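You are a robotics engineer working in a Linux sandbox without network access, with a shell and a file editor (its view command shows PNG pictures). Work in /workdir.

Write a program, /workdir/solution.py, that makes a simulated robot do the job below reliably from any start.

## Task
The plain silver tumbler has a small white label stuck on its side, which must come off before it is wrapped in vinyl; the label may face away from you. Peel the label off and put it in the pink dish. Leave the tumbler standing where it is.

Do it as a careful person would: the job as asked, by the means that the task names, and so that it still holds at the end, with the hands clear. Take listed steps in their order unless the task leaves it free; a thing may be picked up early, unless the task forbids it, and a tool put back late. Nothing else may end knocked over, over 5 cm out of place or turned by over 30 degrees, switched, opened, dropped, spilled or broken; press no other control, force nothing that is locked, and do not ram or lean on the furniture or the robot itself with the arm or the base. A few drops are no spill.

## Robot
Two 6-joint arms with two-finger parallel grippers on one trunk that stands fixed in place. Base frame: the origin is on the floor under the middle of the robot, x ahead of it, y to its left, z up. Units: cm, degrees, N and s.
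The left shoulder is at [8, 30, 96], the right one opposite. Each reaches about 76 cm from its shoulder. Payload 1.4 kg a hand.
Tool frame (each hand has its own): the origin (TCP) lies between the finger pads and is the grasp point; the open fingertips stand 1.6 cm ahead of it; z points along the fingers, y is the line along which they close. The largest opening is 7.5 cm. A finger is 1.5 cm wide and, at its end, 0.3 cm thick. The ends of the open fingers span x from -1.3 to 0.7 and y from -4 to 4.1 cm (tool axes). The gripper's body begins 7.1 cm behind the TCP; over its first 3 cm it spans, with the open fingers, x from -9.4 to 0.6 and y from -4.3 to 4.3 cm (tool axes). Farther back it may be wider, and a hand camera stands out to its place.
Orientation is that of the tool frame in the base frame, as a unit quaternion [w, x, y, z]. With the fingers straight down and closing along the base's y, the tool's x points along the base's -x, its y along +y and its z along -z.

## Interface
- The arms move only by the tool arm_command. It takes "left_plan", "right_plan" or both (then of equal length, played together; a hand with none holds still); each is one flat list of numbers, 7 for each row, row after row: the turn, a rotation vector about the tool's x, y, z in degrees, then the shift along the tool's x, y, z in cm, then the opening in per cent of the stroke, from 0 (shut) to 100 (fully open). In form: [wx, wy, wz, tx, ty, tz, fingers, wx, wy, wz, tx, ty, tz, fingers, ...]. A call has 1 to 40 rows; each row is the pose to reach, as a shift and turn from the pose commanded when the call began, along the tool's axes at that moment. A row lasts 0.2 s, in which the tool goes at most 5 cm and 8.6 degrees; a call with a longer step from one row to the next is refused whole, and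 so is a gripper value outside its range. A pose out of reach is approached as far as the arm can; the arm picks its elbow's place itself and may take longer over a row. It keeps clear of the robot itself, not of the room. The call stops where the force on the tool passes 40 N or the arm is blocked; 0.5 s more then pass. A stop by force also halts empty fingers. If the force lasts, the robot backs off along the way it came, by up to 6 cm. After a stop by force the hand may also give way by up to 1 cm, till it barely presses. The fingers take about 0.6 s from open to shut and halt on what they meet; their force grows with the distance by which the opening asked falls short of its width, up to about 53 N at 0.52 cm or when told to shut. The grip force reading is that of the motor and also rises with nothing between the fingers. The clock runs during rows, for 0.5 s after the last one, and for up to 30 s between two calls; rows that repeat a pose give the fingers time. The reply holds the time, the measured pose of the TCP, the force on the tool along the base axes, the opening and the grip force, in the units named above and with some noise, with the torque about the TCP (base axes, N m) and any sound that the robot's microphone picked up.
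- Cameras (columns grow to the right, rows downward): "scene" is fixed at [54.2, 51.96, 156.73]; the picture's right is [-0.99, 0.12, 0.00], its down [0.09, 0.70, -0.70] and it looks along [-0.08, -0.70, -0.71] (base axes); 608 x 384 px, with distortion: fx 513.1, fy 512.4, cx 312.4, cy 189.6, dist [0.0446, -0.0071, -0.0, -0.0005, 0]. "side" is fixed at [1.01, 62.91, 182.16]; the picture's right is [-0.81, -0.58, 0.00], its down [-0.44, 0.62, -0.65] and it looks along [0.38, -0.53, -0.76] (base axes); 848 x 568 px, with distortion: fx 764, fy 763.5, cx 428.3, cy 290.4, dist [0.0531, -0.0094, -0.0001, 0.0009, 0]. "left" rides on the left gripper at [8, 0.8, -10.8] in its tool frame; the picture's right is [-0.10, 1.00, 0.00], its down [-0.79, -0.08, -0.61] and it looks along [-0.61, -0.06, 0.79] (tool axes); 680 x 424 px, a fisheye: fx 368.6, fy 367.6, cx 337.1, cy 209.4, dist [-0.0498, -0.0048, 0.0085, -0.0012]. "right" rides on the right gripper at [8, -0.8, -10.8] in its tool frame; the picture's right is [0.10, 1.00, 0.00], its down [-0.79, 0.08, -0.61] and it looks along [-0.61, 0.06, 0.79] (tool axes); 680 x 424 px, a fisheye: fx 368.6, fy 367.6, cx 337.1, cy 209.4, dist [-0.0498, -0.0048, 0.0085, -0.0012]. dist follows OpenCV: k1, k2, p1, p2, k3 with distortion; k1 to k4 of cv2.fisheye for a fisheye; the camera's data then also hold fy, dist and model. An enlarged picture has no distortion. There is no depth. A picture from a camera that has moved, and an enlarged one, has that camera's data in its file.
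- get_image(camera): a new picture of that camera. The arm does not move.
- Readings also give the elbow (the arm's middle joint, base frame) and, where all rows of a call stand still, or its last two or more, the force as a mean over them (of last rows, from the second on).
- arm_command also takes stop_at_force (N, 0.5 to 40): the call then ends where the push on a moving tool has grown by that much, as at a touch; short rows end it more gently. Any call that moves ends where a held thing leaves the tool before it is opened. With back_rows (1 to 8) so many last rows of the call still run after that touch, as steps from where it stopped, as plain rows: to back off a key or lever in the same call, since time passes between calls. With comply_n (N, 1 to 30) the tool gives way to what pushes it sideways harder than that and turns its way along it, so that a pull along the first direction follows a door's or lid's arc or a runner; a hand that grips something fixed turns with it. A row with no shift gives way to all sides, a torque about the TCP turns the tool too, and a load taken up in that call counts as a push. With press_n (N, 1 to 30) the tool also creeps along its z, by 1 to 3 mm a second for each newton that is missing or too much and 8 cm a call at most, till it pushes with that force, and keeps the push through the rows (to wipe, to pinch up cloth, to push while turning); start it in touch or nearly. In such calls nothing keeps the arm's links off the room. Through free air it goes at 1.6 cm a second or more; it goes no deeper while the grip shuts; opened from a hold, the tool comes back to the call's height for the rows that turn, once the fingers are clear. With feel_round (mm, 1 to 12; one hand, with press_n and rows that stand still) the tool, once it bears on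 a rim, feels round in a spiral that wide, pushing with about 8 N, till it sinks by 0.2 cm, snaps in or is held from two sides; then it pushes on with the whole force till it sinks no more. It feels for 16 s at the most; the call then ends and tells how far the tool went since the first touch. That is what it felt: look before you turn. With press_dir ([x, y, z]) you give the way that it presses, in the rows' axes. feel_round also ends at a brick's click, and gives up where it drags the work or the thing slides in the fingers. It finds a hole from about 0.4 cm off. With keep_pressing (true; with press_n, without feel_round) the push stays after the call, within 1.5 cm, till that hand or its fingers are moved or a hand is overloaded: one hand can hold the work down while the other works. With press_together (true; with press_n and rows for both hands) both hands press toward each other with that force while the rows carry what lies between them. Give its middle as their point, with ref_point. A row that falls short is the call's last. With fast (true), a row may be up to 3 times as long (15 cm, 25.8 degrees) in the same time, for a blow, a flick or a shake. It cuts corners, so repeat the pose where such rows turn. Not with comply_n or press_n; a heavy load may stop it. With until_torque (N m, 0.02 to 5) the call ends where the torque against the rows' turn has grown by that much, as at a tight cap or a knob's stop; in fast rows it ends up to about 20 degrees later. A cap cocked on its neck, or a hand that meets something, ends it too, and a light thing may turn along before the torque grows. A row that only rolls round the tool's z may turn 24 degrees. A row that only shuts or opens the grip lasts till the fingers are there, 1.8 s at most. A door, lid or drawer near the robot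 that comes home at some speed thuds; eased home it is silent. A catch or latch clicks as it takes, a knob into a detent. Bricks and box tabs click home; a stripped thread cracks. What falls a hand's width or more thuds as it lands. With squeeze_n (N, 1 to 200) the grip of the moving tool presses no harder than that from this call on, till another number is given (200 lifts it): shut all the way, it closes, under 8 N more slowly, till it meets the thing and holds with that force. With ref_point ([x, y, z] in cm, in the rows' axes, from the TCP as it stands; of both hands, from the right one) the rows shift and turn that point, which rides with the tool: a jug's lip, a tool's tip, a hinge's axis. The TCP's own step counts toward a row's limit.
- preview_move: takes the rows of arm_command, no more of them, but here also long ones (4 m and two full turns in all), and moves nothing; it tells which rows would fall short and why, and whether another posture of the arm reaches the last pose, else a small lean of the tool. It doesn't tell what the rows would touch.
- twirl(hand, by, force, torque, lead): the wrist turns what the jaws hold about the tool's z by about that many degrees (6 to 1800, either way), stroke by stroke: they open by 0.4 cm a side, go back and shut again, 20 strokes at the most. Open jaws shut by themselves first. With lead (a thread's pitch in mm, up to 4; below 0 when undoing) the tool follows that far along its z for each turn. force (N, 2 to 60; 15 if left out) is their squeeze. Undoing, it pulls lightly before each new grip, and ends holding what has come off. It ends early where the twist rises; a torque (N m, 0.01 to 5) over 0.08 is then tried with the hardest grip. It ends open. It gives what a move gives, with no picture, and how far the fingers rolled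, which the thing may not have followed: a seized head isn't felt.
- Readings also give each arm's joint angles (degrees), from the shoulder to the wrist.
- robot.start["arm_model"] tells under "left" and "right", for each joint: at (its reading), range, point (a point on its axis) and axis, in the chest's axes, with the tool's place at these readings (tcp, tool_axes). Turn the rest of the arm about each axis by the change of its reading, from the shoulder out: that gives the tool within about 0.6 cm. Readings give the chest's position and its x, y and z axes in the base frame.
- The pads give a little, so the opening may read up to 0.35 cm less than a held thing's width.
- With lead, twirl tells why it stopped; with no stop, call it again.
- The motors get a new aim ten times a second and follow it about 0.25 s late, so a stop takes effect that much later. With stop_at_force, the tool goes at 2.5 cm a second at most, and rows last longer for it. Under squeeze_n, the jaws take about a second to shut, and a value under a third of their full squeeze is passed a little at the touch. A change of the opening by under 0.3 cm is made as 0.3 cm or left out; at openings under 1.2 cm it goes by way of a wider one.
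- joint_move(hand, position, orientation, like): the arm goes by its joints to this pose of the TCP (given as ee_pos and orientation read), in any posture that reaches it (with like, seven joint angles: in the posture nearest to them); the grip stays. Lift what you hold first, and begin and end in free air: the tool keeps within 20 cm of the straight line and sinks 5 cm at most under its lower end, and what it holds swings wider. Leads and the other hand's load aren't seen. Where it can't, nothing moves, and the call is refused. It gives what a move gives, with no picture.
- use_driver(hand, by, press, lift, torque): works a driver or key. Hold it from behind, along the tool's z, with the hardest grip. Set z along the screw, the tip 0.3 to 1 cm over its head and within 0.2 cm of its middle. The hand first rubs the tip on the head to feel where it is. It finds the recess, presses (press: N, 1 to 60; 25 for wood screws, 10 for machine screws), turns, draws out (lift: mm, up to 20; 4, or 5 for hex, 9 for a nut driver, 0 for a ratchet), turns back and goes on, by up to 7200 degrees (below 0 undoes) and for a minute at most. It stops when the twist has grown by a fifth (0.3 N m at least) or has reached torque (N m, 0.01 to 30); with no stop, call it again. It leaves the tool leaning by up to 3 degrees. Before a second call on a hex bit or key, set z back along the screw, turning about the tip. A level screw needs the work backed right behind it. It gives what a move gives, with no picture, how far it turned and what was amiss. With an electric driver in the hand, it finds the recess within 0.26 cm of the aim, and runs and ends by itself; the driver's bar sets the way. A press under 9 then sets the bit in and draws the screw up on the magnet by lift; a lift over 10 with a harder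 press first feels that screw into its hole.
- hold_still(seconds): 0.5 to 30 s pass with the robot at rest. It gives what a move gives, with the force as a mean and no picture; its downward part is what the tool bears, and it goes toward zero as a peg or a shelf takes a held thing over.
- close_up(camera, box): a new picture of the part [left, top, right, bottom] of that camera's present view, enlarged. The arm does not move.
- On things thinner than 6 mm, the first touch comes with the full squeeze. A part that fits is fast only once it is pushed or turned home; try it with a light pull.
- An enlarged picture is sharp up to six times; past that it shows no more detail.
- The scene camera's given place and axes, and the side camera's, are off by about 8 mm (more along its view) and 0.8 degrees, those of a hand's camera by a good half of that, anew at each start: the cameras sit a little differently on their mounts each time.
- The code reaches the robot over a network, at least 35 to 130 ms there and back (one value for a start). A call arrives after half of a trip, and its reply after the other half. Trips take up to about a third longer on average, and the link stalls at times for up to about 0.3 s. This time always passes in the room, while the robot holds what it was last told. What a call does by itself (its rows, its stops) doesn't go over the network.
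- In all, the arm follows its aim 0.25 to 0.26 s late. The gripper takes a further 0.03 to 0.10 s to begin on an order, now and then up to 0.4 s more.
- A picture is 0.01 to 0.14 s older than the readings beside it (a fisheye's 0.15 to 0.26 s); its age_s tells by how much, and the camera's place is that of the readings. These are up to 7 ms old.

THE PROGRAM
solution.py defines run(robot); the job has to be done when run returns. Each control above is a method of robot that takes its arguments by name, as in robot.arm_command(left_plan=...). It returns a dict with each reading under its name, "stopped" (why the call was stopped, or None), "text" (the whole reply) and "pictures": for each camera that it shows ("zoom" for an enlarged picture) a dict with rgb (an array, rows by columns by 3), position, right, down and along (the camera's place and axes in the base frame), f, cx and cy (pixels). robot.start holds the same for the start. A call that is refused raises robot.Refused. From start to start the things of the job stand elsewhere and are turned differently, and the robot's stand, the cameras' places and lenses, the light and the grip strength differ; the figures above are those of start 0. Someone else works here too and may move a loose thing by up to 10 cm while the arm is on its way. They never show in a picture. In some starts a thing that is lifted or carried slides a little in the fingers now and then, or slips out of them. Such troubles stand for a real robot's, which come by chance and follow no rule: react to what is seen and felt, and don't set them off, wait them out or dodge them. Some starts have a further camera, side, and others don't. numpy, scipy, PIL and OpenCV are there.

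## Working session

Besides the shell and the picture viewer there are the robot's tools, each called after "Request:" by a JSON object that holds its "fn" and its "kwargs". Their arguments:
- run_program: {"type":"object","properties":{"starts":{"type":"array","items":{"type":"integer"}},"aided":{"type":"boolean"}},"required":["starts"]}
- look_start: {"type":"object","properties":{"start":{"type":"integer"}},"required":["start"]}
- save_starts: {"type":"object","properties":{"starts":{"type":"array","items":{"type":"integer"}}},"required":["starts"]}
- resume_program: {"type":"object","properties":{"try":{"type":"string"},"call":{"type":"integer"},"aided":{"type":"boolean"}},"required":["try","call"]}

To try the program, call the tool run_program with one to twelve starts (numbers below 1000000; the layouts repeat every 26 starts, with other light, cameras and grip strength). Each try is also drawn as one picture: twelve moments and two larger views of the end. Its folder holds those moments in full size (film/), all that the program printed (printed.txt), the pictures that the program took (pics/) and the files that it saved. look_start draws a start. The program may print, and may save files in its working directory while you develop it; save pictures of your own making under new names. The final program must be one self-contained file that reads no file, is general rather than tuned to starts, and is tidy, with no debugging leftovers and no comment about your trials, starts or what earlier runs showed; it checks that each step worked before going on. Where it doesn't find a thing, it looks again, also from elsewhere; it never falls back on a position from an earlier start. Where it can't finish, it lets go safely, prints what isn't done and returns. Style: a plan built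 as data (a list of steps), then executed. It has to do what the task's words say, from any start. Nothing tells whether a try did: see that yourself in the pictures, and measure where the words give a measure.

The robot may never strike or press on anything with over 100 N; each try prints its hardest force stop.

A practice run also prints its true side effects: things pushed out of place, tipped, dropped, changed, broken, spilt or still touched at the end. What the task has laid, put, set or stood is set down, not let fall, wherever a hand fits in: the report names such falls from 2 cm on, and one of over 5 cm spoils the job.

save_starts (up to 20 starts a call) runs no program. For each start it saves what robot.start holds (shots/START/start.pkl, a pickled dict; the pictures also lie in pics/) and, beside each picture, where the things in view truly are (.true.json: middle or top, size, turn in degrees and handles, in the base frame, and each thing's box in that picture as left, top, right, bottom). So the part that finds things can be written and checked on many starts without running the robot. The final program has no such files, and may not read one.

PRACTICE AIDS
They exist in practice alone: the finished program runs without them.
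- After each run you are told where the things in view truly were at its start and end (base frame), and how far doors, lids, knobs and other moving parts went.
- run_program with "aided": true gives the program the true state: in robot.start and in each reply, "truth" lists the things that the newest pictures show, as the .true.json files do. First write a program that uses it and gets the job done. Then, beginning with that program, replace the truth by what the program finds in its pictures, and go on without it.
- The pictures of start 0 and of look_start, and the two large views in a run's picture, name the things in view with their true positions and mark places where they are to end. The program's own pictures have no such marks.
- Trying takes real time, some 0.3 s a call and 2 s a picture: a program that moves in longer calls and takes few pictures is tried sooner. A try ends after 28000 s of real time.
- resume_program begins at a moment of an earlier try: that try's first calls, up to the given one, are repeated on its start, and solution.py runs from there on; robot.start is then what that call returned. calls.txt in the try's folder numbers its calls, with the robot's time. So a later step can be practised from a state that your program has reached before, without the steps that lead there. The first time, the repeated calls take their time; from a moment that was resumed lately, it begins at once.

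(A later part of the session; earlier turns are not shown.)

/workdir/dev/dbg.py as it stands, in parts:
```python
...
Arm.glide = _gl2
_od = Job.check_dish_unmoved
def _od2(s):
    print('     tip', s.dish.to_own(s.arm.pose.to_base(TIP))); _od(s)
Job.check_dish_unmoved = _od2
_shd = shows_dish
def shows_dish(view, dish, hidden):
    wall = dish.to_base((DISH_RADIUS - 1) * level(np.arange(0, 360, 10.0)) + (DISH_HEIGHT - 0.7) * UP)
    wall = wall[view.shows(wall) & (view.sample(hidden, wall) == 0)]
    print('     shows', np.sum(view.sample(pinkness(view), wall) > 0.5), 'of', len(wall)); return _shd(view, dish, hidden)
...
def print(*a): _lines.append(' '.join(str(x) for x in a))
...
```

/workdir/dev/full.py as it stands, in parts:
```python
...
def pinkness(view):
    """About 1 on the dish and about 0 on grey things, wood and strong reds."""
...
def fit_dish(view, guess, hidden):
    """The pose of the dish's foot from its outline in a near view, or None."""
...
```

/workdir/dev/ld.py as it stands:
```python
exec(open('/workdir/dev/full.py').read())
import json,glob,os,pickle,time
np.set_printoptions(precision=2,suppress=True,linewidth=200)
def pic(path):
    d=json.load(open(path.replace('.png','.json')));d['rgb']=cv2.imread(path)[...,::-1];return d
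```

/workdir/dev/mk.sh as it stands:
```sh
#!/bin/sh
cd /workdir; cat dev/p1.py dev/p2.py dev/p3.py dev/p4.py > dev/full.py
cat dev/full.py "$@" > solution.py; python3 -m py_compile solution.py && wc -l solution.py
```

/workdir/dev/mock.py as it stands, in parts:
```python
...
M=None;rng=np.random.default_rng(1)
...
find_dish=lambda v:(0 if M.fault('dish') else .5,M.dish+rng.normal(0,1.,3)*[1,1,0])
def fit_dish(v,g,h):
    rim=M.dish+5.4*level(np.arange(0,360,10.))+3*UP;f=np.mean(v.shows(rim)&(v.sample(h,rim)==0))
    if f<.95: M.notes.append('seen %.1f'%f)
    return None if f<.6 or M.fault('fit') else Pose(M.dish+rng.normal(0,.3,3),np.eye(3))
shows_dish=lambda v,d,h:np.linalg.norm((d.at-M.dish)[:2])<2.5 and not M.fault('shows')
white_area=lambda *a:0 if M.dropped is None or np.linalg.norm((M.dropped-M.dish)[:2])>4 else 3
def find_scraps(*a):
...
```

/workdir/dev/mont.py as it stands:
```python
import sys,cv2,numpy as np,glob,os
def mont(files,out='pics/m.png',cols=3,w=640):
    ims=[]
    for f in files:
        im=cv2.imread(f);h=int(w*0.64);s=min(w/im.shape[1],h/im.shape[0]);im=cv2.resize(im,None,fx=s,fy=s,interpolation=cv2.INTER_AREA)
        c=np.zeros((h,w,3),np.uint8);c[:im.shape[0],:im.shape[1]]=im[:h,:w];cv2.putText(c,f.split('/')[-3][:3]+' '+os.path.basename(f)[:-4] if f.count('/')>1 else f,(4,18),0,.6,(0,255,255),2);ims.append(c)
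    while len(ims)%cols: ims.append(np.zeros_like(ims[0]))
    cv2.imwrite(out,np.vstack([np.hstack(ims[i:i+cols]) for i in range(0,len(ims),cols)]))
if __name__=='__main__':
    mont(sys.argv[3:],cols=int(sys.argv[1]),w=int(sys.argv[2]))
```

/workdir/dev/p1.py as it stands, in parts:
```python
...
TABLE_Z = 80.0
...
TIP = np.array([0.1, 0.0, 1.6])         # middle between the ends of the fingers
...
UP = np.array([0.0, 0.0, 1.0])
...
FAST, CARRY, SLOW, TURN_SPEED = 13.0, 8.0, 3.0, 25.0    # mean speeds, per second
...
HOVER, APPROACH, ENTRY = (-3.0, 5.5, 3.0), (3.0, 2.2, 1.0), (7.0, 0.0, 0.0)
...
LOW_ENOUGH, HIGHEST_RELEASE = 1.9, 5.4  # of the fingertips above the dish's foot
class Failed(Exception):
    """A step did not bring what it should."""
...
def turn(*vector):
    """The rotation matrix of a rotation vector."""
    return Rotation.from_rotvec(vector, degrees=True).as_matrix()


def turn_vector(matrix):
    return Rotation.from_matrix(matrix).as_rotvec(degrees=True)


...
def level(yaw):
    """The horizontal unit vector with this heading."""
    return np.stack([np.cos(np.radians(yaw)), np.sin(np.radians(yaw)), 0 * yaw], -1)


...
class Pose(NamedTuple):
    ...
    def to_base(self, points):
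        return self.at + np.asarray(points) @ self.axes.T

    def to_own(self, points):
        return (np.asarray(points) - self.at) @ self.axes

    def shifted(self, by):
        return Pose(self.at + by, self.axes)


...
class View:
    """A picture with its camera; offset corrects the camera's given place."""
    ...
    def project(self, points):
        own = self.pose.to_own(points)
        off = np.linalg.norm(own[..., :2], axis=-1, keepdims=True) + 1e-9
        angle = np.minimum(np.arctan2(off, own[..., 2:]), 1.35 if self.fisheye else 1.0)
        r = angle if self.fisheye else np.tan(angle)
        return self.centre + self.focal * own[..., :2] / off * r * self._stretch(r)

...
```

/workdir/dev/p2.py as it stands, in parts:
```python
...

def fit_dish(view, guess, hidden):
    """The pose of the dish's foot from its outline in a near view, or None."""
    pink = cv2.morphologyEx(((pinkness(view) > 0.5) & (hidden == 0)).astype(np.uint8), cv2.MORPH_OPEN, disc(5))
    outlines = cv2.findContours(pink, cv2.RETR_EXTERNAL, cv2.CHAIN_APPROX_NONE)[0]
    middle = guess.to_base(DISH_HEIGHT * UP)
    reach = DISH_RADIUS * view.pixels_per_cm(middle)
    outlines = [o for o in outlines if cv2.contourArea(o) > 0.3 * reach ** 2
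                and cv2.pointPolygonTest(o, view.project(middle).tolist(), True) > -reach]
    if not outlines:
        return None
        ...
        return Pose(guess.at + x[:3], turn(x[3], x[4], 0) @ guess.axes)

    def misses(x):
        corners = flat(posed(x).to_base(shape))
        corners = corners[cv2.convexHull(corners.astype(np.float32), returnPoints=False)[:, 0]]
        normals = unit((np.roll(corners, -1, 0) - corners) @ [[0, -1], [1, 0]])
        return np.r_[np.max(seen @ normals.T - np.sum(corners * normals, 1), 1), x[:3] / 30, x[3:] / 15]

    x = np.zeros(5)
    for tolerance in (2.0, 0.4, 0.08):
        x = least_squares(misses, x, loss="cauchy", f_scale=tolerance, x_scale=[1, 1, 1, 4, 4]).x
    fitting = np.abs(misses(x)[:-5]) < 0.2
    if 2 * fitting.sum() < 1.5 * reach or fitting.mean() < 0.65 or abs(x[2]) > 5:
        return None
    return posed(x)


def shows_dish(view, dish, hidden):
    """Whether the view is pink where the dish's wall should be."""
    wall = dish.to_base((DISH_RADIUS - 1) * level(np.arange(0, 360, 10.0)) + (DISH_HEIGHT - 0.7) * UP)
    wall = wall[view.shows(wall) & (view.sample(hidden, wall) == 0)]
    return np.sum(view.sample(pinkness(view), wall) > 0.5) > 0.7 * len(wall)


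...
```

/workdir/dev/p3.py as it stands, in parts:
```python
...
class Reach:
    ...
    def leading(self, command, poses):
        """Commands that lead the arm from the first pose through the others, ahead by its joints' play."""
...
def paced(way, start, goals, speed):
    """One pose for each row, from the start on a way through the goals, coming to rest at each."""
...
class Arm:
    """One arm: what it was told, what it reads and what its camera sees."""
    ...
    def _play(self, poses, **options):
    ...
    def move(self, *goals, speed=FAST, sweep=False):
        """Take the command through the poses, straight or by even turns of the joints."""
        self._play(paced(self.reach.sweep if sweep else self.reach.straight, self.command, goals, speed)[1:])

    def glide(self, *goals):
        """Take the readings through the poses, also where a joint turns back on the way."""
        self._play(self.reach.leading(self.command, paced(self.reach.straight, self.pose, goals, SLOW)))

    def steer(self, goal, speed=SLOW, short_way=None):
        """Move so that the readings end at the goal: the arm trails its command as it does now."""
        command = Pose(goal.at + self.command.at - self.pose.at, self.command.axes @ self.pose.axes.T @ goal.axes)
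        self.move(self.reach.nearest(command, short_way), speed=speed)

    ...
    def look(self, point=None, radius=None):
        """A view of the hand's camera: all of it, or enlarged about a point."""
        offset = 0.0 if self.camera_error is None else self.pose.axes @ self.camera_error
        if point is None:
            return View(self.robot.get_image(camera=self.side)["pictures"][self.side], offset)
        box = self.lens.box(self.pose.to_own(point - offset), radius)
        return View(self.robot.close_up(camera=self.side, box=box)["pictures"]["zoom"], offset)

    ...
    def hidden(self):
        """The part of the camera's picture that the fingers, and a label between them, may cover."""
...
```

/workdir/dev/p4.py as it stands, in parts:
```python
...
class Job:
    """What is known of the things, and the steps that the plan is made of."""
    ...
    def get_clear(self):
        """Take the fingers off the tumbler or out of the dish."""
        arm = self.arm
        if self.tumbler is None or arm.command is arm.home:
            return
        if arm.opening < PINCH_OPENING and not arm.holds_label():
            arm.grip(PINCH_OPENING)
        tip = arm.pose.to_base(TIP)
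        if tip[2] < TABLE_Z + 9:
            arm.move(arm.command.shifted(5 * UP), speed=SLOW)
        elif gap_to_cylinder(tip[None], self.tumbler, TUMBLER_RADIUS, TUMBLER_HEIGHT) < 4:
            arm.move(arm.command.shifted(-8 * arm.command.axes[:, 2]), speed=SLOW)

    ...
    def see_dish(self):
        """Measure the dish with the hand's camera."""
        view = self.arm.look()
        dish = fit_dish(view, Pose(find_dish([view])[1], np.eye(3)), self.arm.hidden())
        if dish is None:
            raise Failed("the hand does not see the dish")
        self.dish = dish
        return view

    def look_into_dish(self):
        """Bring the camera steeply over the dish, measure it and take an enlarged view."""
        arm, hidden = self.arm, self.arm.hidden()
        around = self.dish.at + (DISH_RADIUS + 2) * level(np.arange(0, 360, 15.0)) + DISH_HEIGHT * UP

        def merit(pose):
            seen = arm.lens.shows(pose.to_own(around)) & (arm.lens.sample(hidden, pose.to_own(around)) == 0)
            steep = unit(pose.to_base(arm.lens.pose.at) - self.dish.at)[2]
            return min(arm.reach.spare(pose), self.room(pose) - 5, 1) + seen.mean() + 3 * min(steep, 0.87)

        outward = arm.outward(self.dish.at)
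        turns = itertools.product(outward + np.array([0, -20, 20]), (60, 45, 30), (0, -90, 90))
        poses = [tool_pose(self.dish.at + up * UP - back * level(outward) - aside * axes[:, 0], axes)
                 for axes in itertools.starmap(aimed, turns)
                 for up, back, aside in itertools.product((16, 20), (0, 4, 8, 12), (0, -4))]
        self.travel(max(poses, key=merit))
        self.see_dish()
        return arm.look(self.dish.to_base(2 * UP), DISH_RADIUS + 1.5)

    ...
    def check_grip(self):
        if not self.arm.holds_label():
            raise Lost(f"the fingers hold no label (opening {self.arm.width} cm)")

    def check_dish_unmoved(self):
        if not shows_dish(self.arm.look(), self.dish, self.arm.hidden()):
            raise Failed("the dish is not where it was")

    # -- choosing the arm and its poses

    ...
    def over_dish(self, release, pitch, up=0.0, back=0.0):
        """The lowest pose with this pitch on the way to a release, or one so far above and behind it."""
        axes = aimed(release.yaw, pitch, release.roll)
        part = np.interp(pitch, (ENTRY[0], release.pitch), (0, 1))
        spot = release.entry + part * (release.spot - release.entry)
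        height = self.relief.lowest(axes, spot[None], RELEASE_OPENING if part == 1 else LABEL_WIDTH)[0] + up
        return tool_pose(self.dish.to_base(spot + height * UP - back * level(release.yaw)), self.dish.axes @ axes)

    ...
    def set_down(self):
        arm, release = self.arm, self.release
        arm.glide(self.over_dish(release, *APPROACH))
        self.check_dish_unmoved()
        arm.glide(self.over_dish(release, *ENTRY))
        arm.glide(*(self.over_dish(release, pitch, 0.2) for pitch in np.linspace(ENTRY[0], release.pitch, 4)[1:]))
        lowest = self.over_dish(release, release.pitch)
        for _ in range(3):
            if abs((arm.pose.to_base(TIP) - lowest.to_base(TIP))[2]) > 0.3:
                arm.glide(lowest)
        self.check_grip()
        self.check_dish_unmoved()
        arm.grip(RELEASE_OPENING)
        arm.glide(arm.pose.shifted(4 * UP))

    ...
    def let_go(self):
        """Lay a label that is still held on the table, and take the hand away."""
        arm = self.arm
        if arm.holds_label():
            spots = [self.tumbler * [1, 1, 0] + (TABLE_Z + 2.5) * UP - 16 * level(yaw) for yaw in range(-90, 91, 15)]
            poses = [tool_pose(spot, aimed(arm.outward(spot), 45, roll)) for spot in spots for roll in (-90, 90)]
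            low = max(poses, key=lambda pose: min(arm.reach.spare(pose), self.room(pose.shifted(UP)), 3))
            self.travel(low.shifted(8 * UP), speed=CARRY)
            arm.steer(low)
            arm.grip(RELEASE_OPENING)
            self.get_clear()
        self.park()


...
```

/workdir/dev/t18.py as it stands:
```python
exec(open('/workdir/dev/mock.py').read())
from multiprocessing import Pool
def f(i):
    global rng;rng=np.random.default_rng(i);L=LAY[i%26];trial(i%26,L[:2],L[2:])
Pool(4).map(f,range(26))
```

View /workdir/pics/m.png

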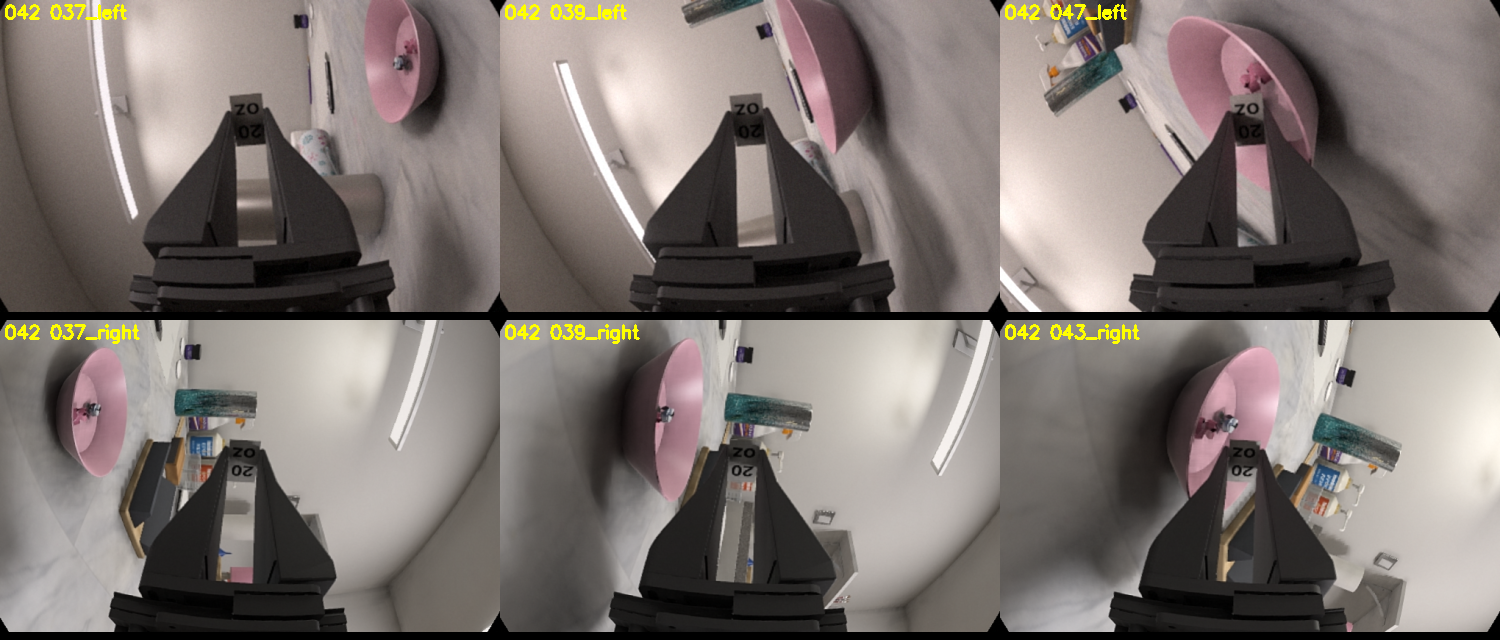

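```bash
cd /workdir && cat > dev/t23.py <<'EOF'
exec(open('/workdir/dev/ld.py').read())
import sys,re
class R: pass
def arr(s): return np.array([float(x) for x in re.split('[ ,]+',s.strip())])
def cases(d):
    L=open(d+'/log.txt').read().split('\n')
    r=R();r.start=pickle.load(open('shots/4/start.pkl','rb'))
    files=[f for f in sorted(glob.glob(d+'/pics/*.png')) if not os.path.basename(f).startswith('000')]
    k=-1;dish=None;step=None;ces=[]
    for i,l in enumerate(L):
        if l and l[0]!=' ': step=l
        if 'camera error [' in l: ces.append(arr(re.search(r'\[(.*)\]',l).group(1)))
        if l.startswith('     dish ['):
            m=re.findall(r'\[([^\]]*)\]',l);dish=Pose(arr(m[0]),turn(*arr(m[1]),0))
        if ' get_image' in l or ' close_up' in l:
            k+=1
            if step.startswith('set it down') and 'get_image' in l:
                f=files[k];side=f.split('_')[-1][:-4]
                r.start['pictures'][side]=pic(d+f'/pics/000_{side}.png')
                arm=Arm(r,side);arm.width=1.58;arm.camera_error=ces[-1]
                lens=View(pic(f'shots/4/pics/000_{side}.png'));lens=Pose(arm.pose.to_own(lens.pose.at),arm.pose.axes.T@lens.pose.axes)
                v=View(pic(f));axes=v.pose.axes@lens.axes.T;arm.lens.pose=lens;arm.pose=Pose(v.pose.at-axes@lens.at,axes);v=View(pic(f),axes@ces[-1])
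                tr={n:(arr(c),t) for n,c,t in re.findall(r"\('(\w+) ?', \[([^\]]*)\], [^,]*, ([^)]*)\)",l)}
                if 'size' in tr and 'scrap' in tr: yield f,arm,v,dish,tr['size'][0]-tr['scrap'][0]+[0,0,1.5]
def f(d):
    out=[]
    for f,arm,v,dish,true in cases(d):
        tip=arm.pose.to_base(TIP);fit=fit_dish(v,dish,arm.hidden())
        e=lambda p:'%.1f %.1f'%(np.linalg.norm((p.to_own(tip)-true)[:2]),(p.to_own(tip)-true)[2])
        out.append('z%.1f: %s > %s'%(true[2],e(dish),e(fit) if fit else None))
    return d[5:]+'  '+'  | '.join(out)
if __name__=='__main__':
    from multiprocessing import Pool
    print('\n'.join(Pool(4).map(f,sorted(sum([glob.glob(a) for a in sys.argv[1:]],[])))))
EOF
OMP_NUM_THREADS=1 timeout 500 python3 dev/t23.py 'runs/03[56]_*' 'runs/04[0-2]_*' | cut -c1-200
```

```text
035_start13  z9.9: 0.4 -0.0 > 0.5 0.2  | z3.1: 0.7 -0.7 > 0.2 -0.4
035_start19  z8.0: 0.4 0.6 > 0.4 0.4  | z1.8: 0.4 1.0 > 0.4 0.3
035_start26  z8.4: 1.1 0.7 > 0.6 0.5  | z2.6: 0.9 0.6 > 0.6 0.1
035_start27  z8.6: 0.5 0.3 > 0.5 0.3  | z2.3: 0.7 0.5 > 0.2 0.2
035_start3  z8.0: 0.7 0.4 > 0.5 0.4  | z2.7: 1.8 0.4 > 0.3 0.3
035_start31  z7.9: 0.4 0.4 > 0.5 0.3  | z3.0: 0.2 0.1 > 0.2 0.0
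035_start32  z8.0: 0.5 0.5 > 0.4 0.3  | z2.4: 1.2 1.0 > 0.4 -0.0
035_start4  z7.8: 0.4 0.3 > 1.1 0.1  | z4.5: 0.6 -0.2 > 0.3 0.4
036_start30  z8.1: 0.4 0.3 > 0.4 0.2  | z4.1: 0.7 -0.3 > 0.2 0.1
036_start34  z8.3: 0.4 -0.1 > 0.5 0.0  | z3.8: 0.6 -0.4 > 0.3 0.3
036_start36  z8.0: 0.3 0.3 > 0.4 0.3  | z2.6: 0.6 -0.2 > 0.1 0.4
036_start37  z9.2: 0.4 0.3 > 0.4 0.3
036_start40  z7.9: 0.5 0.4 > 0.5 0.2  | z3.2: 0.2 0.7 > 0.4 0.3
036_start41  z8.0: 0.4 0.8 > 0.7 0.3
036_start42  z8.0: 0.7 0.4 > 0.5 0.3  | z1.8: 1.3 0.7 > 0.1 0.1
036_start43  z8.5: 0.2 0.3 > 0.4 0.4
040_start37  z8.7: 1.1 0.4 > 0.8 0.3  | z3.3: 0.8 -0.2 > 0.6 0.4
040_start41  z7.7: 0.2 0.7 > 0.7 0.2  | z2.1: 0.4 1.3 > 0.2 -0.1
040_start43  z8.0: 0.5 0.2 > 0.6 0.4
040_start44  z7.2: 0.5 0.0 > 1.7 -0.1  | z2.7: 0.9 -0.3 > 0.4 0.0
040_start46  z8.0: 0.7 0.0 > 0.7 -0.1  | z2.2: 1.2 0.1 > 0.7 -1.0
040_start47  z7.1: 0.2 0.1 > 0.2 0.0  | z3.0: 1.0 -0.4 > 0.3 0.3
040_start50  z7.8: 0.5 0.2 > 0.4 0.1  | z3.5: 0.9 -0.2 > 0.3 -0.2
040_start51  z7.6: 0.5 0.1 > 0.7 0.1  | z2.3: 0.4 0.2 > 0.2 0.1
040_start54  z7.7: 0.4 0.2 > 0.8 0.2  | z4.0: 0.5 0.2 > 0.2 -0.1
040_start56  z7.3: 0.3 0.2 > 0.7 0.1  | z4.3: 0.4 -0.3 > 1.4 -1.6
040_start60  z7.4: 0.3 0.2 > 0.3 0.2  | z3.7: 0.5 -0.3 > 0.0 -0.0
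040_start66  z7.0: 0.5 0.4 > 0.3 0.3  | z3.3: 0.7 0.6 > 0.5 0.3
041_start47  z6.8: 0.3 0.1 > 0.5 0.0  | z2.9: 1.0 -0.4 > 0.1 -0.1
041_start50  z7.7: 0.4 0.1 > 0.5 0.1  | z3.7: 0.9 -0.3 > 0.2 -0.2
041_start60  z7.3: 0.3 0.2 > 0.4 0.2  | z4.1: 0.6 -0.2 > 0.1 -0.0
041_start66  z7.2: 0.4 0.3 > 0.2 0.2  | z5.2: 0.8 0.6 > 0.4 -1.0
042_start41  z6.8: 0.2 0.7 > 0.7 0.2  | z2.1: 0.4 1.5 > 0.2 -0.1  | z6.9: 0.5 0.5 > 0.9 0.1  | z1.8: 0.5 1.6 > 1.1 0.8  | z6.8: 0.3 0.6 > 0.7 0.3  | z2.1: 1.2 1.7 > 1.2 0.9  | z6.9: 0.4 0.5 > 0.8 0.2 
042_start43  z7.5: 0.7 0.3 > 0.6 0.4  | z2.4: 0.6 0.1 > 0.2 0.4
042_start47  z7.1: 0.3 0.2 > 0.5 0.0  | z2.6: 1.0 -0.4 > 0.2 0.0
042_start50  z7.4: 1.3 0.1 > 1.0 0.1  | z2.7: 1.6 0.1 > 0.1 0.4
042_start60  z7.2: 0.4 0.2 > 0.3 0.2  | z3.8: 0.6 -0.3 > 0.1 -0.0
042_start66  z7.0: 0.9 0.4 > 0.8 0.4  | z3.8: 0.9 0.6 > 0.6 -0.2
```

```bash
cd /workdir && cat > dev/t24.py <<'EOF'
exec(open('/workdir/dev/t23.py').read().split("def f(d)")[0])
out=[]
for n,d in enumerate(['040_start46','040_start56','041_start66','035_start13','042_start43','042_start50']):
    f,arm,v,dish,true=list(cases('runs/'+d))[1];h=arm.hidden();fit=fit_dish(v,dish,h)
    im=cv2.resize(v.rgb[...,::-1].astype(np.uint8),None,fx=2,fy=2);pk=((pinkness(v)>.5)&(h==0)).astype(np.uint8)
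    cv2.drawContours(im,[c*2 for c in cv2.findContours(pk,cv2.RETR_EXTERNAL,cv2.CHAIN_APPROX_NONE)[0]],-1,(0,255,255),1)
    ring=level(np.arange(0,360,5.));shape=np.concatenate([3.6*ring,5.4*ring+3*UP])
    for p,c in((dish,(255,0,0)),(fit,(0,255,0))):
        for q in v.project(p.to_base(shape)): cv2.circle(im,tuple((2*q).astype(int).tolist()),2,c,-1)
    u=v.project(dish.to_base(1.5*UP));x=int(np.clip(2*u[0]-300,0,760));cv2.imwrite(f'pics/o{n}.png',im[:460,x:x+600]);print(d,dish.to_own(fit.at),turn_vector(dish.axes.T@fit.axes))
EOF
python3 dev/t24.py && python3 dev/mont.py 3 560 pics/o[0-5].png
```

```text
040_start46 [-1.35  0.37  1.17] [-6.46  5.05  0.45]
040_start56 [-1.54 -0.23  1.41] [-8.75 11.3  -0.25]
041_start66 [-1.62  0.08  1.41] [-5.06  7.46 -0.17]
035_start13 [ 0.41 -0.18 -0.28] [-3.1   2.29  0.02]
042_start43 [-0.33 -0.18 -0.29] [-0.06 -1.55 -0.03]
042_start50 [ 0.16  1.49 -0.3 ] [-1.78 -1.33 -0.08]
```

View /workdir/pics/m.png

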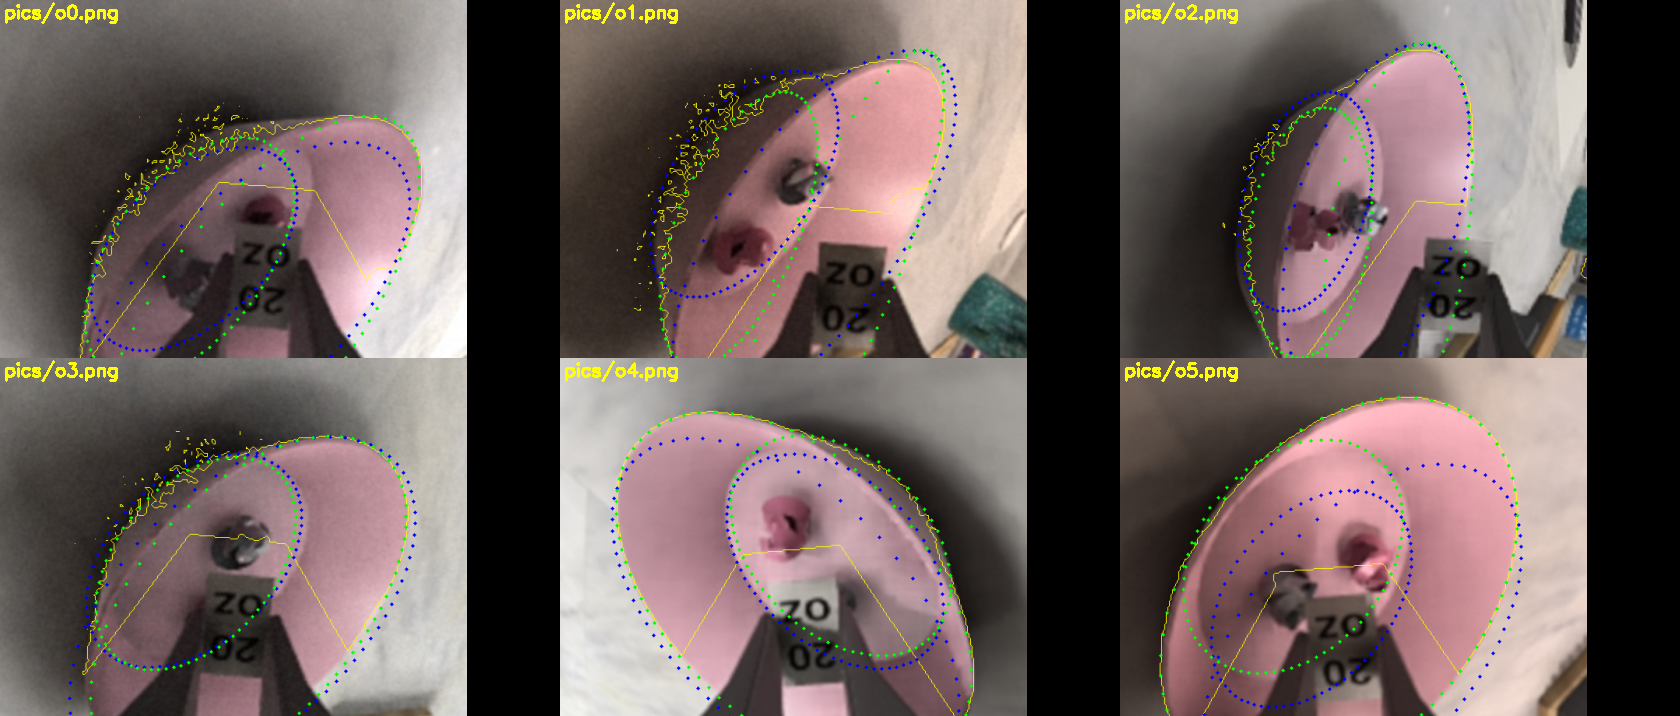

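```bash
cd /workdir && python3 - <<'EOF'
def sub(f,a,b):
    s=open(f).read();assert s.count(a)==1,(f,a,s.count(a));open(f,'w').write(s.replace(a,b))
sub('dev/p2.py','''def fit_dish(view, guess, hidden):
    """The pose of the dish's foot from its outline in a near view, or None."""''','''def fit_dish(view, guess, hidden, tilt):
    """The pose of the dish's foot from its outline in a near view, within a tilt of the guess; or None."""''')
sub('dev/p2.py','''    x = np.zeros(5)
    for tolerance in (2.0, 0.4, 0.08):
        x = least_squares(misses, x, loss="cauchy", f_scale=tolerance, x_scale=[1, 1, 1, 4, 4]).x
''','''    x, most = np.zeros(5), np.array([50, 50, 50, tilt, tilt])
    for tolerance in (2.0, 0.4, 0.08):
        x = least_squares(misses, x, bounds=(-most, most), loss="cauchy", f_scale=tolerance,
                          x_scale=[1, 1, 1, 4, 4]).x
''')
sub('dev/p4.py','''np.eye(3)), self.arm.hidden())''','''np.eye(3)), self.arm.hidden(), 15)''')
sub('dev/t23.py','''fit=fit_dish(v,dish,arm.hidden())''','''fits=[fit_dish(v,dish,arm.hidden(),t) for t in (3,1.5,.05)]''')
sub('dev/t23.py','''        out.append('z%.1f: %s > %s'%(true[2],e(dish),e(fit) if fit else None))''','''        if true[2]<6: out.append('z%.1f: %s > %s'%(true[2],e(dish),' / '.join(e(fit) if fit else 'None' for fit in fits)))''')
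EOF
dev/mk.sh dev/dbg.py; OMP_NUM_THREADS=1 timeout 500 python3 dev/t23.py 'runs/03[56]_*' 'runs/04[0-2]_*' | cut -c1-200 | grep z
```

```text
1217 solution.py
035_start13  z3.1: 0.7 -0.7 > 0.2 -0.4 / 0.2 -0.1 / 0.3 0.1
035_start19  z1.8: 0.4 1.0 > 0.4 0.3 / 0.4 0.3 / 0.4 0.3
035_start26  z2.6: 0.9 0.6 > 0.6 0.6 / 0.6 0.6 / 0.7 0.6
035_start27  z2.3: 0.7 0.5 > 0.2 0.2 / 0.2 0.3 / 0.2 0.2
035_start3  z2.7: 1.8 0.4 > 0.3 0.3 / 0.3 0.3 / 0.3 0.4
035_start31  z3.0: 0.2 0.1 > 0.1 0.2 / 0.1 0.4 / 0.1 0.4
035_start32  z2.4: 1.2 1.0 > 0.2 0.1 / 0.2 0.3 / 0.2 0.4
035_start4  z4.5: 0.6 -0.2 > 0.3 0.4 / 0.3 0.4 / 0.2 0.3
036_start30  z4.1: 0.7 -0.3 > 0.2 0.1 / 0.2 0.1 / 0.2 0.1
036_start34  z3.8: 0.6 -0.4 > 0.3 0.3 / 0.3 0.2 / 0.1 0.0
036_start36  z2.6: 0.6 -0.2 > 0.1 0.4 / 0.1 0.4 / 0.2 0.3
036_start40  z3.2: 0.2 0.7 > 0.4 0.3 / 0.4 0.3 / 0.5 0.4
036_start42  z1.8: 1.3 0.7 > 0.1 0.1 / 0.1 0.2 / 0.1 0.2
040_start37  z3.3: 0.8 -0.2 > 0.6 0.4 / 0.6 0.4 / 0.7 0.6
040_start41  z2.1: 0.4 1.3 > 0.3 -0.0 / 0.5 0.2 / 0.6 0.4
040_start44  z2.7: 0.9 -0.3 > 0.4 0.0 / 0.4 0.0 / 0.3 -0.0
040_start46  z2.2: 1.2 0.1 > 0.4 -0.5 / 0.3 -0.3 / 0.4 -0.1
040_start47  z3.0: 1.0 -0.4 > 0.3 0.3 / 0.3 0.3 / 0.1 -0.0
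040_start50  z3.5: 0.9 -0.2 > 0.1 0.1 / 0.2 0.4 / 0.2 0.2
040_start51  z2.3: 0.4 0.2 > 0.1 0.1 / 0.1 0.1 / 0.1 0.2
040_start54  z4.0: 0.5 0.2 > 0.2 -0.1 / 0.2 -0.1 / 0.3 -0.0
040_start56  z4.3: 0.4 -0.3 > 0.3 -0.3 / 0.2 -0.1 / 0.2 0.2
040_start60  z3.7: 0.5 -0.3 > 0.0 -0.0 / 0.1 0.0 / 0.2 0.2
040_start66  z3.3: 0.7 0.6 > 0.5 0.3 / 0.5 0.3 / 0.5 0.3
041_start47  z2.9: 1.0 -0.4 > 0.1 -0.1 / 0.1 -0.1 / 0.1 -0.1
041_start50  z3.7: 0.9 -0.3 > 0.1 0.0 / 0.2 0.3 / 0.3 0.1
041_start60  z4.1: 0.6 -0.2 > 0.1 -0.0 / 0.1 0.0 / 0.2 0.2
041_start66  z5.2: 0.8 0.6 > 0.4 -0.2 / 0.6 0.1 / 0.8 0.4
042_start41  z2.1: 0.4 1.5 > 0.2 -0.1 / 0.3 0.1 / 0.3 0.1  | z1.8: 0.5 1.6 > 1.1 0.8 / 1.1 0.8 / 0.8 0.6  | z2.1: 1.2 1.7 > 1.2 0.9 / 1.2 0.9 / 0.9 0.6  | z2.2: 0.7 1.5 > 1.3 0.7 / 1.3 0.7 / 1.2 0.6
042_start43  z2.4: 0.6 0.1 > 0.2 0.4 / 0.2 0.3 / 0.2 0.3
042_start47  z2.6: 1.0 -0.4 > 0.2 0.0 / 0.2 0.0 / 0.2 -0.0
042_start50  z2.7: 1.6 0.1 > 0.1 0.4 / 0.1 0.4 / 0.1 0.2
042_start60  z3.8: 0.6 -0.3 > 0.1 -0.0 / 0.1 -0.0 / 0.3 0.1
042_start66  z3.8: 0.9 0.6 > 0.6 -0.2 / 0.9 0.1 / 1.1 0.4
```

```bash
cd /workdir && python3 - <<'EOF'
def sub(f,a,b):
    s=open(f).read();assert s.count(a)==1,(f,a,s.count(a));open(f,'w').write(s.replace(a,b))
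sub('dev/p4.py','''    def check_dish_unmoved(self):
        if not shows_dish(self.arm.look(), self.dish, self.arm.hidden()):
            raise Failed("the dish is not where it was")

''','')
sub('dev/p4.py','''    def look_into_dish(self):''','''    def follow_dish(self):
        """Measure the dish's place afresh from close by, near where it was."""
        view, hidden = self.arm.look(), self.arm.hidden()
        dish = fit_dish(view, self.dish, hidden, 0.1)
        if dish is not None and np.linalg.norm(dish.at - self.dish.at) < 3:
            self.dish = dish
        elif not shows_dish(view, self.dish, hidden):
            raise Failed("the dish is not where it was")

    def look_into_dish(self):''')
sub('dev/p4.py','''        arm.glide(self.over_dish(release, *APPROACH))
        self.check_dish_unmoved()
        arm.glide(self.over_dish(release, *ENTRY))
        arm.glide(*(self.over_dish(release, pitch, 0.2) for pitch in np.linspace(ENTRY[0], release.pitch, 4)[1:]))
        lowest = self.over_dish(release, release.pitch)
        for _ in range(3):
            if abs((arm.pose.to_base(TIP) - lowest.to_base(TIP))[2]) > 0.3:
                arm.glide(lowest)
        self.check_grip()
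        self.check_dish_unmoved()
''','''        tipping = [(pitch, 0.4) for pitch in np.linspace(ENTRY[0], release.pitch, 4)[1:]]
        for stage in (APPROACH, ENTRY, *tipping):
            arm.glide(self.over_dish(release, *stage))
            self.follow_dish()
        arm.glide(self.over_dish(release, release.pitch))
        self.check_grip()
''')
sub('dev/p4.py','''            arm.move(arm.command.shifted(5 * UP), speed=SLOW)
        elif''','''            arm.glide(arm.pose.shifted(6 * UP))
        elif''')
sub('dev/p4.py','''        if tip[2] < TABLE_Z + 9:''','''        if tip[2] < TABLE_Z + 11:''')
sub('dev/p4.py','''            spots = [self.tumbler * [1, 1, 0] + (TABLE_Z + 2.5) * UP - 16 * level(yaw) for yaw in range(-90, 91, 15)]
''','''            above_table = np.r_[self.tumbler[:2], self.dish.at[2] + LOW_ENOUGH]
            spots = [above_table - 16 * level(yaw) for yaw in range(-90, 91, 15)]
''')
sub('dev/p4.py','''            arm.steer(low)
''','''            arm.glide(low)
''')
sub('dev/p2.py','> 0.7 * len(wall)','> 0.6 * len(wall)')
sub('dev/p3.py','''    def glide(self, *goals):
        """Take the readings through the poses, also where a joint turns back on the way."""
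        self._play(self.reach.leading(self.command, paced(self.reach.straight, self.pose, goals, SLOW)))
''','''    def glide(self, goal):
        """Take the readings straight to a pose, also where a joint turns back on the way."""
        self._play(self.reach.leading(self.command, paced(self.reach.straight, self.pose, [goal], SLOW)))
''')
sub('dev/dbg.py','''_od = Job.check_dish_unmoved
def _od2(s):
    print('     tip', s.dish.to_own(s.arm.pose.to_base(TIP))); _od(s)
Job.check_dish_unmoved = _od2
''','''_od = Job.follow_dish
def _od2(s):
    d = s.dish; _od(s); print('     tip', s.dish.to_own(s.arm.pose.to_base(TIP)), 'moved', s.dish.at - d.at)
Job.follow_dish = _od2
''')
sub('dev/mock.py','def fit_dish(v,g,h):','def fit_dish(v,g,h,t):')
sub('dev/mock.py',"if f<.95: M.notes","if t<1: return None if f<.2 else Pose(M.dish+rng.normal(0,.1,3),np.eye(3))\n    if f<.95: M.notes")
sub('dev/mock.py',"white_area=lambda","shows_print=lambda *a:False\nwhite_area=lambda")
EOF
cat > dev/sz.py <<'EOF'
import sys,re
for d in sys.argv[1:]:
    L=open(d+'/log.txt').read().split('\n');on=False;z=[]
    for l in L:
        if l.startswith('set it down'): on=True;z.append('|')
        elif l and l[0]!=' ': on=False
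        elif on and ' w=' in l:
            m=re.search(r"'size ', \[([^\]]*)",l)
            if m: z.append('%.1f'%(float(m.group(1).split(', ')[2])-80)+('o' if 'w=2.' in l else '')+('!' if 'left the tool' in l else ''))
        elif on and l.startswith('     tip'):
            a,b=[[float(x) for x in m.split()] for m in re.findall(r'\[([^\]]*)\]',l)];z.append('(%.1f m%.1f)'%(a[2],sum(x*x for x in b)**.5))
        elif on and l.startswith('     shows'): z.append('S'+l[11:].replace(' of ','/'))
    print(d[5:],*z,*[re.sub(' +',' ',l[l.index('plan')+5:l.index(' spare')]) for l in L if ' plan [' in l][-1:])
EOF
dev/mk.sh dev/dbg.py; OMP_NUM_THREADS=1 timeout 400 python3 dev/t18.py | cut -c1-150 | grep -vc Done
```

```text
1219 solution.py
0
```

Request:
{"fn": "run_program", "kwargs": {"starts": [41,66,56,46,37,60], "aided": true}}

```text
start 41: the program ran to its end; ended at 87 s after 48 calls; force stops 0; side effects: none; picture: runs/043_start41/film.png
truly, at the start (base frame, cm): size label middle [68.3, 10.0, 95.0], turned -90.0 degrees; scrap dish middle [65.1, -7.5, 81.5], turned -147.0 degrees; vinyl wad middle [63.9, -8.3, 81.1], turned -147.0 degrees; vinyl wad middle [66.1, -7.0, 81.0], turned -147.0 degrees; blank tumbler middle [72.0, 10.0, 90.2], turned -180.0 degrees; vinyl squeegee middle [79.0, -40.1, 80.5], turned -82.0 degrees
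truly, at the end (base frame, cm): size label middle [64.7, -5.5, 80.4], turned -38.0 degrees; scrap dish middle [64.8, -7.1, 81.5], turned -148.0 degrees; vinyl wad middle [63.4, -7.7, 81.1], turned -147.0 degrees; vinyl wad middle [66.0, -6.6, 81.0], turned -152.0 degrees; blank tumbler middle [72.0, 10.0, 90.2], turned -180.0 degrees; vinyl squeegee middle [79.0, -40.1, 80.5], turned -82.0 degrees
truly, parts that move: weeding pen button slides from 0 (shut) to 5 (open) mm: -0 at the start, -0 to -0 on the way, -0 at the end

start 66: the program ran to its end; ended at 88 s after 49 calls; force stops 0; side effects: none; picture: runs/043_start66/film.png
truly, at the start (base frame, cm): size label middle [73.3, 5.0, 95.0], turned -90.0 degrees; scrap dish middle [79.7, -12.1, 81.5], turned 161.0 degrees; vinyl wad middle [78.3, -11.6, 81.1], turned 161.0 degrees; blank tumbler middle [77.0, 5.0, 90.2], turned -180.0 degrees
truly, at the end (base frame, cm): size label middle [77.9, -13.6, 80.9], turned 168.0 degrees; scrap dish middle [79.4, -12.1, 81.5], turned 161.0 degrees; blank tumbler middle [77.1, 5.0, 90.2], turned -179.0 degrees
truly, parts that move: weeding pen button slides from 0 (shut) to 5 (open) mm: -0 at the start, -0 to -0 on the way, -0 at the end

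start 56: the program ran to its end; ended at 85 s after 50 calls; force stops 0; side effects: size label was let fall 2 cm into its place; picture: runs/043_start56/film.png
truly, at the start (base frame, cm): size label middle [68.3, 10.0, 95.0], turned -90.0 degrees; scrap dish middle [77.2, -10.0, 81.5], turned -131.0 degrees; blank tumbler middle [72.0, 10.0, 90.2], turned -180.0 degrees; vinyl squeegee middle [79.0, -40.1, 80.5], turned -82.0 degrees; vinyl wad middle [76.3, -11.1, 81.1], turned -131.0 degrees; vinyl wad middle [78.0, -9.2, 81.0], turned -131.0 degrees; resin ball middle [80.2, 47.9, 82.3], turned -90.0 degrees
truly, at the end (base frame, cm): size label middle [77.2, -10.0, 80.8], turned -118.0 degrees; scrap dish middle [77.2, -10.0, 81.5], turned -131.0 degrees; blank tumbler middle [72.4, 10.1, 90.2], turned 180.0 degrees; resin ball middle [80.2, 47.9, 82.3], turned -90.0 degrees; vinyl squeegee middle [79.0, -40.1, 80.5], turned -82.0 degrees
truly, parts that move: weeding pen button slides from 0 (shut) to 5 (open) mm: -0 at the start, -0 to -0 on the way, -0 at the end

start 46: the program ran to its end; ended at 84 s after 50 calls; force stops 0; side effects: none; picture: runs/043_start46/film.png
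truly, at the start (base frame, cm): size label middle [63.3, 5.0, 95.0], turned -90.0 degrees; scrap dish middle [69.2, -12.1, 81.5], turned 58.0 degrees; vinyl wad middle [68.6, -13.0, 81.0], turned 58.0 degrees; vinyl wad middle [70.0, -10.8, 81.1], turned 58.0 degrees; blank tumbler middle [67.0, 5.0, 90.2], turned -180.0 degrees; resin ball middle [75.2, 42.9, 82.3], turned -90.0 degrees; vinyl squeegee middle [74.0, -45.1, 80.5], turned -82.0 degrees; tumbler cradle middle [79.5, -32.0, 82.1], turned -90.0 degrees; vinyl overhang middle [79.2, 15.1, 83.6], its own corners [[78.7, 15.2, 80.0], [78.7, 15.2, 80.0], [79.6, 14.9, 80.0], [79.6, 14.9, 80.0]], 39% lying open; eye bolt middle [80.0, 43.4, 80.8], turned 100.0 degrees
truly, at the end (base frame, cm): size label middle [68.3, -11.6, 80.9], turned -156.0 degrees; scrap dish middle [69.2, -12.1, 81.5], turned 58.0 degrees; blank tumbler middle [67.1, 5.0, 90.2], turned -179.0 degrees; resin ball middle [75.2, 42.9, 82.3], turned -90.0 degrees; vinyl wad middle [68.6, -13.0, 81.0], turned 58.0 degrees; vinyl wad middle [70.0, -10.8, 81.1], turned 59.0 degrees; vinyl overhang middle [79.2, 15.1, 83.6], its own corners [[78.7, 15.2, 80.0], [78.7, 15.2, 80.0], [79.6, 14.9, 80.0], [79.6, 14.9, 80.0]], 39% lying open; vinyl squeegee middle [74.0, -45.1, 80.5], turned -82.0 degrees; eye bolt middle [80.0, 43.4, 80.8], turned 100.0 degrees; tumbler cradle middle [79.5, -32.0, 82.1], turned -90.0 degrees
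truly, parts that move: weeding pen button slides from 0 (shut) to 5 (open) mm: -0 at the start, -0 to -0 on the way, -0 at the end

start 37: the program ran to its end; ended at 80 s after 48 calls; force stops 0; side effects: none; picture: runs/043_start37/film.png
truly, at the start (base frame, cm): size label middle [73.3, 0.0, 95.0], turned -90.0 degrees; scrap dish middle [58.7, -8.5, 81.5], turned -152.0 degrees; vinyl wad middle [57.4, -9.2, 81.1], turned -152.0 degrees; vinyl wad middle [59.7, -8.0, 81.0], turned -152.0 degrees
truly, at the end (base frame, cm): size label middle [57.8, -6.6, 80.4], turned 119.0 degrees; scrap dish middle [58.7, -8.5, 81.5], turned -152.0 degrees; vinyl wad middle [57.4, -9.2, 81.1], turned -152.0 degrees; vinyl wad middle [59.7, -8.0, 81.0], turned -152.0 degrees
truly, parts that move: weeding pen button slides from 0 (shut) to 5 (open) mm: -0 at the start, -0 to -0 on the way, -0 at the end

start 60: the program ran to its end; ended at 76 s after 48 calls; force stops 0; side effects: size label was let fall 2 cm into its place; picture: runs/043_start60/film.png
truly, at the start (base frame, cm): size label middle [68.3, 5.0, 95.0], turned -90.0 degrees; scrap dish middle [76.2, -17.0, 81.5], turned -119.0 degrees; vinyl wad middle [75.5, -18.3, 81.1], turned -119.0 degrees; vinyl wad middle [76.8, -16.1, 81.0], turned -119.0 degrees; blank tumbler middle [72.0, 5.0, 90.2], turned -180.0 degrees; resin ball middle [80.2, 42.9, 82.3], turned -90.0 degrees; vinyl squeegee middle [79.0, -45.1, 80.5], turned -82.0 degrees
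truly, at the end (base frame, cm): size label middle [76.5, -17.2, 80.9], turned 31.0 degrees; scrap dish middle [76.3, -17.0, 81.5], turned -119.0 degrees; blank tumbler middle [72.0, 5.0, 90.2], turned 180.0 degrees; vinyl wad middle [75.6, -18.3, 81.1], turned -119.0 degrees; resin ball middle [80.2, 42.9, 82.3], turned -90.0 degrees; vinyl wad middle [76.8, -16.1, 81.0], turned -119.0 degrees
truly, parts that move: weeding pen button slides from 0 (shut) to 5 (open) mm: -0 at the start, -0 to -0 on the way, -0 at the end
```

```bash
cd /workdir && python3 dev/sz.py runs/043_*
```

```text
043_start37 | 7.0 (7.1 m1.0) 4.7 (4.8 m0.3) 4.5 (4.8 m1.5) 4.4 (4.7 m0.6) 3.1 (3.4 m0.3) 2.6 0.4o 0.4o [-0.7 2.8] [0. 0.7] [-53. 42. 75.]
043_start41 | 7.0 (7.2 m0.8) 4.8 S26/26 (5.1 m0.0) 4.2 (4.4 m0.3) 3.8 (4.0 m0.4) 4.3 (5.0 m1.3) 2.0 0.7o 0.4o [-2.1 0.7] [0. 0.7] [-17. 39. -75.]
043_start46 | 7.1 (7.2 m0.3) 4.9 S27/27 (4.9 m0.0) 4.3 S17/20 (4.4 m0.0) 3.7 (3.8 m0.4) 2.5 (2.6 m0.2) 2.3 0.9o 0.9o [-2.8 0. ] [-0.7 0.7] [ 1. 51. 75.]
043_start56 | 6.9 (7.3 m0.5) 4.4 (4.8 m1.8) 4.1 (4.5 m2.4) 4.3 (4.8 m0.4) 3.3 (3.8 m0.4) 3.1 0.8o 0.8o [-2.8 0. ] [-0.7 -0.7] [ 2. 36. 75.]
043_start60 | 7.4 (7.5 m0.5) 4.6 (4.7 m0.4) 4.7 (4.7 m0.3) 5.0 (5.2 m0.4) 3.6 (3.6 m0.1) 3.3 0.9o 0.9o [-2.8 0. ] [0. 0.] [ 26. 36. -75.]
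043_start66 | 7.1 (7.4 m0.4) 4.6 (4.7 m1.2) 4.6 (5.0 m1.2) 4.2 (4.6 m0.4) 3.9 (4.3 m0.3) 3.3 1.1o 0.9o [-2.8 0. ] [-2.1 0. ] [-1. 27. 90.]
```

```bash
cd /workdir && cat > dev/t25.py <<'EOF'
import sys,re,numpy as np
def arr(s): return np.array([float(x) for x in re.split('[ ,]+',s.strip())])
for d in sys.argv[1:]:
    L=open(d+'/log.txt').read().split('\n');out=[]
    for i,l in enumerate(L):
        if l.startswith('     tip'):
            est,mv=[arr(m) for m in re.findall(r'\[([^\]]*)\]',l)]
            p=next(x for x in L[i::-1] if 'get_image' in x)
            tr={n:arr(c) for n,c in re.findall(r"\('(\w+) ?', \[([^\]]*)\]",p)}
            if 'size' in tr and 'scrap' in tr:
                true=tr['size']-tr['scrap']+[0,0,1.5];h=lambda e:'%.1f'%np.linalg.norm(e[:2])
                out.append(h(est+mv-true)+'>'+h(est-true))
    print(d[5:],*out)
EOF
python3 dev/t25.py runs/043_*; A=($(ls runs/043_start56/pics/*right.png)); echo ${A[@]##*/}; python3 dev/mont.py 3 500 ${A[@]:2:6}
```

```text
043_start37 0.6>0.6 0.6>0.9 1.3>0.6 0.5>0.6 0.4>0.4
043_start41 0.2>0.7 0.7>0.7 0.8>0.7 0.9>0.6 0.8>0.7
043_start46 0.6>0.7 0.8>0.8 0.9>0.9 0.8>0.4 0.5>0.4
043_start56 0.9>0.5 0.5>1.5 1.7>0.7 0.4>0.4 0.3>0.5
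043_start60 0.3>0.5 0.4>0.4 0.4>0.5 0.4>0.4 0.4>0.3
043_start66 1.0>0.9 0.9>1.2 1.0>1.1 0.9>1.1 1.2>1.1
000_right.png 012_right.png 039_right.png 041_right.png 044_right.png 046_right.png 048_right.png 051_right.png 058_right.png
```

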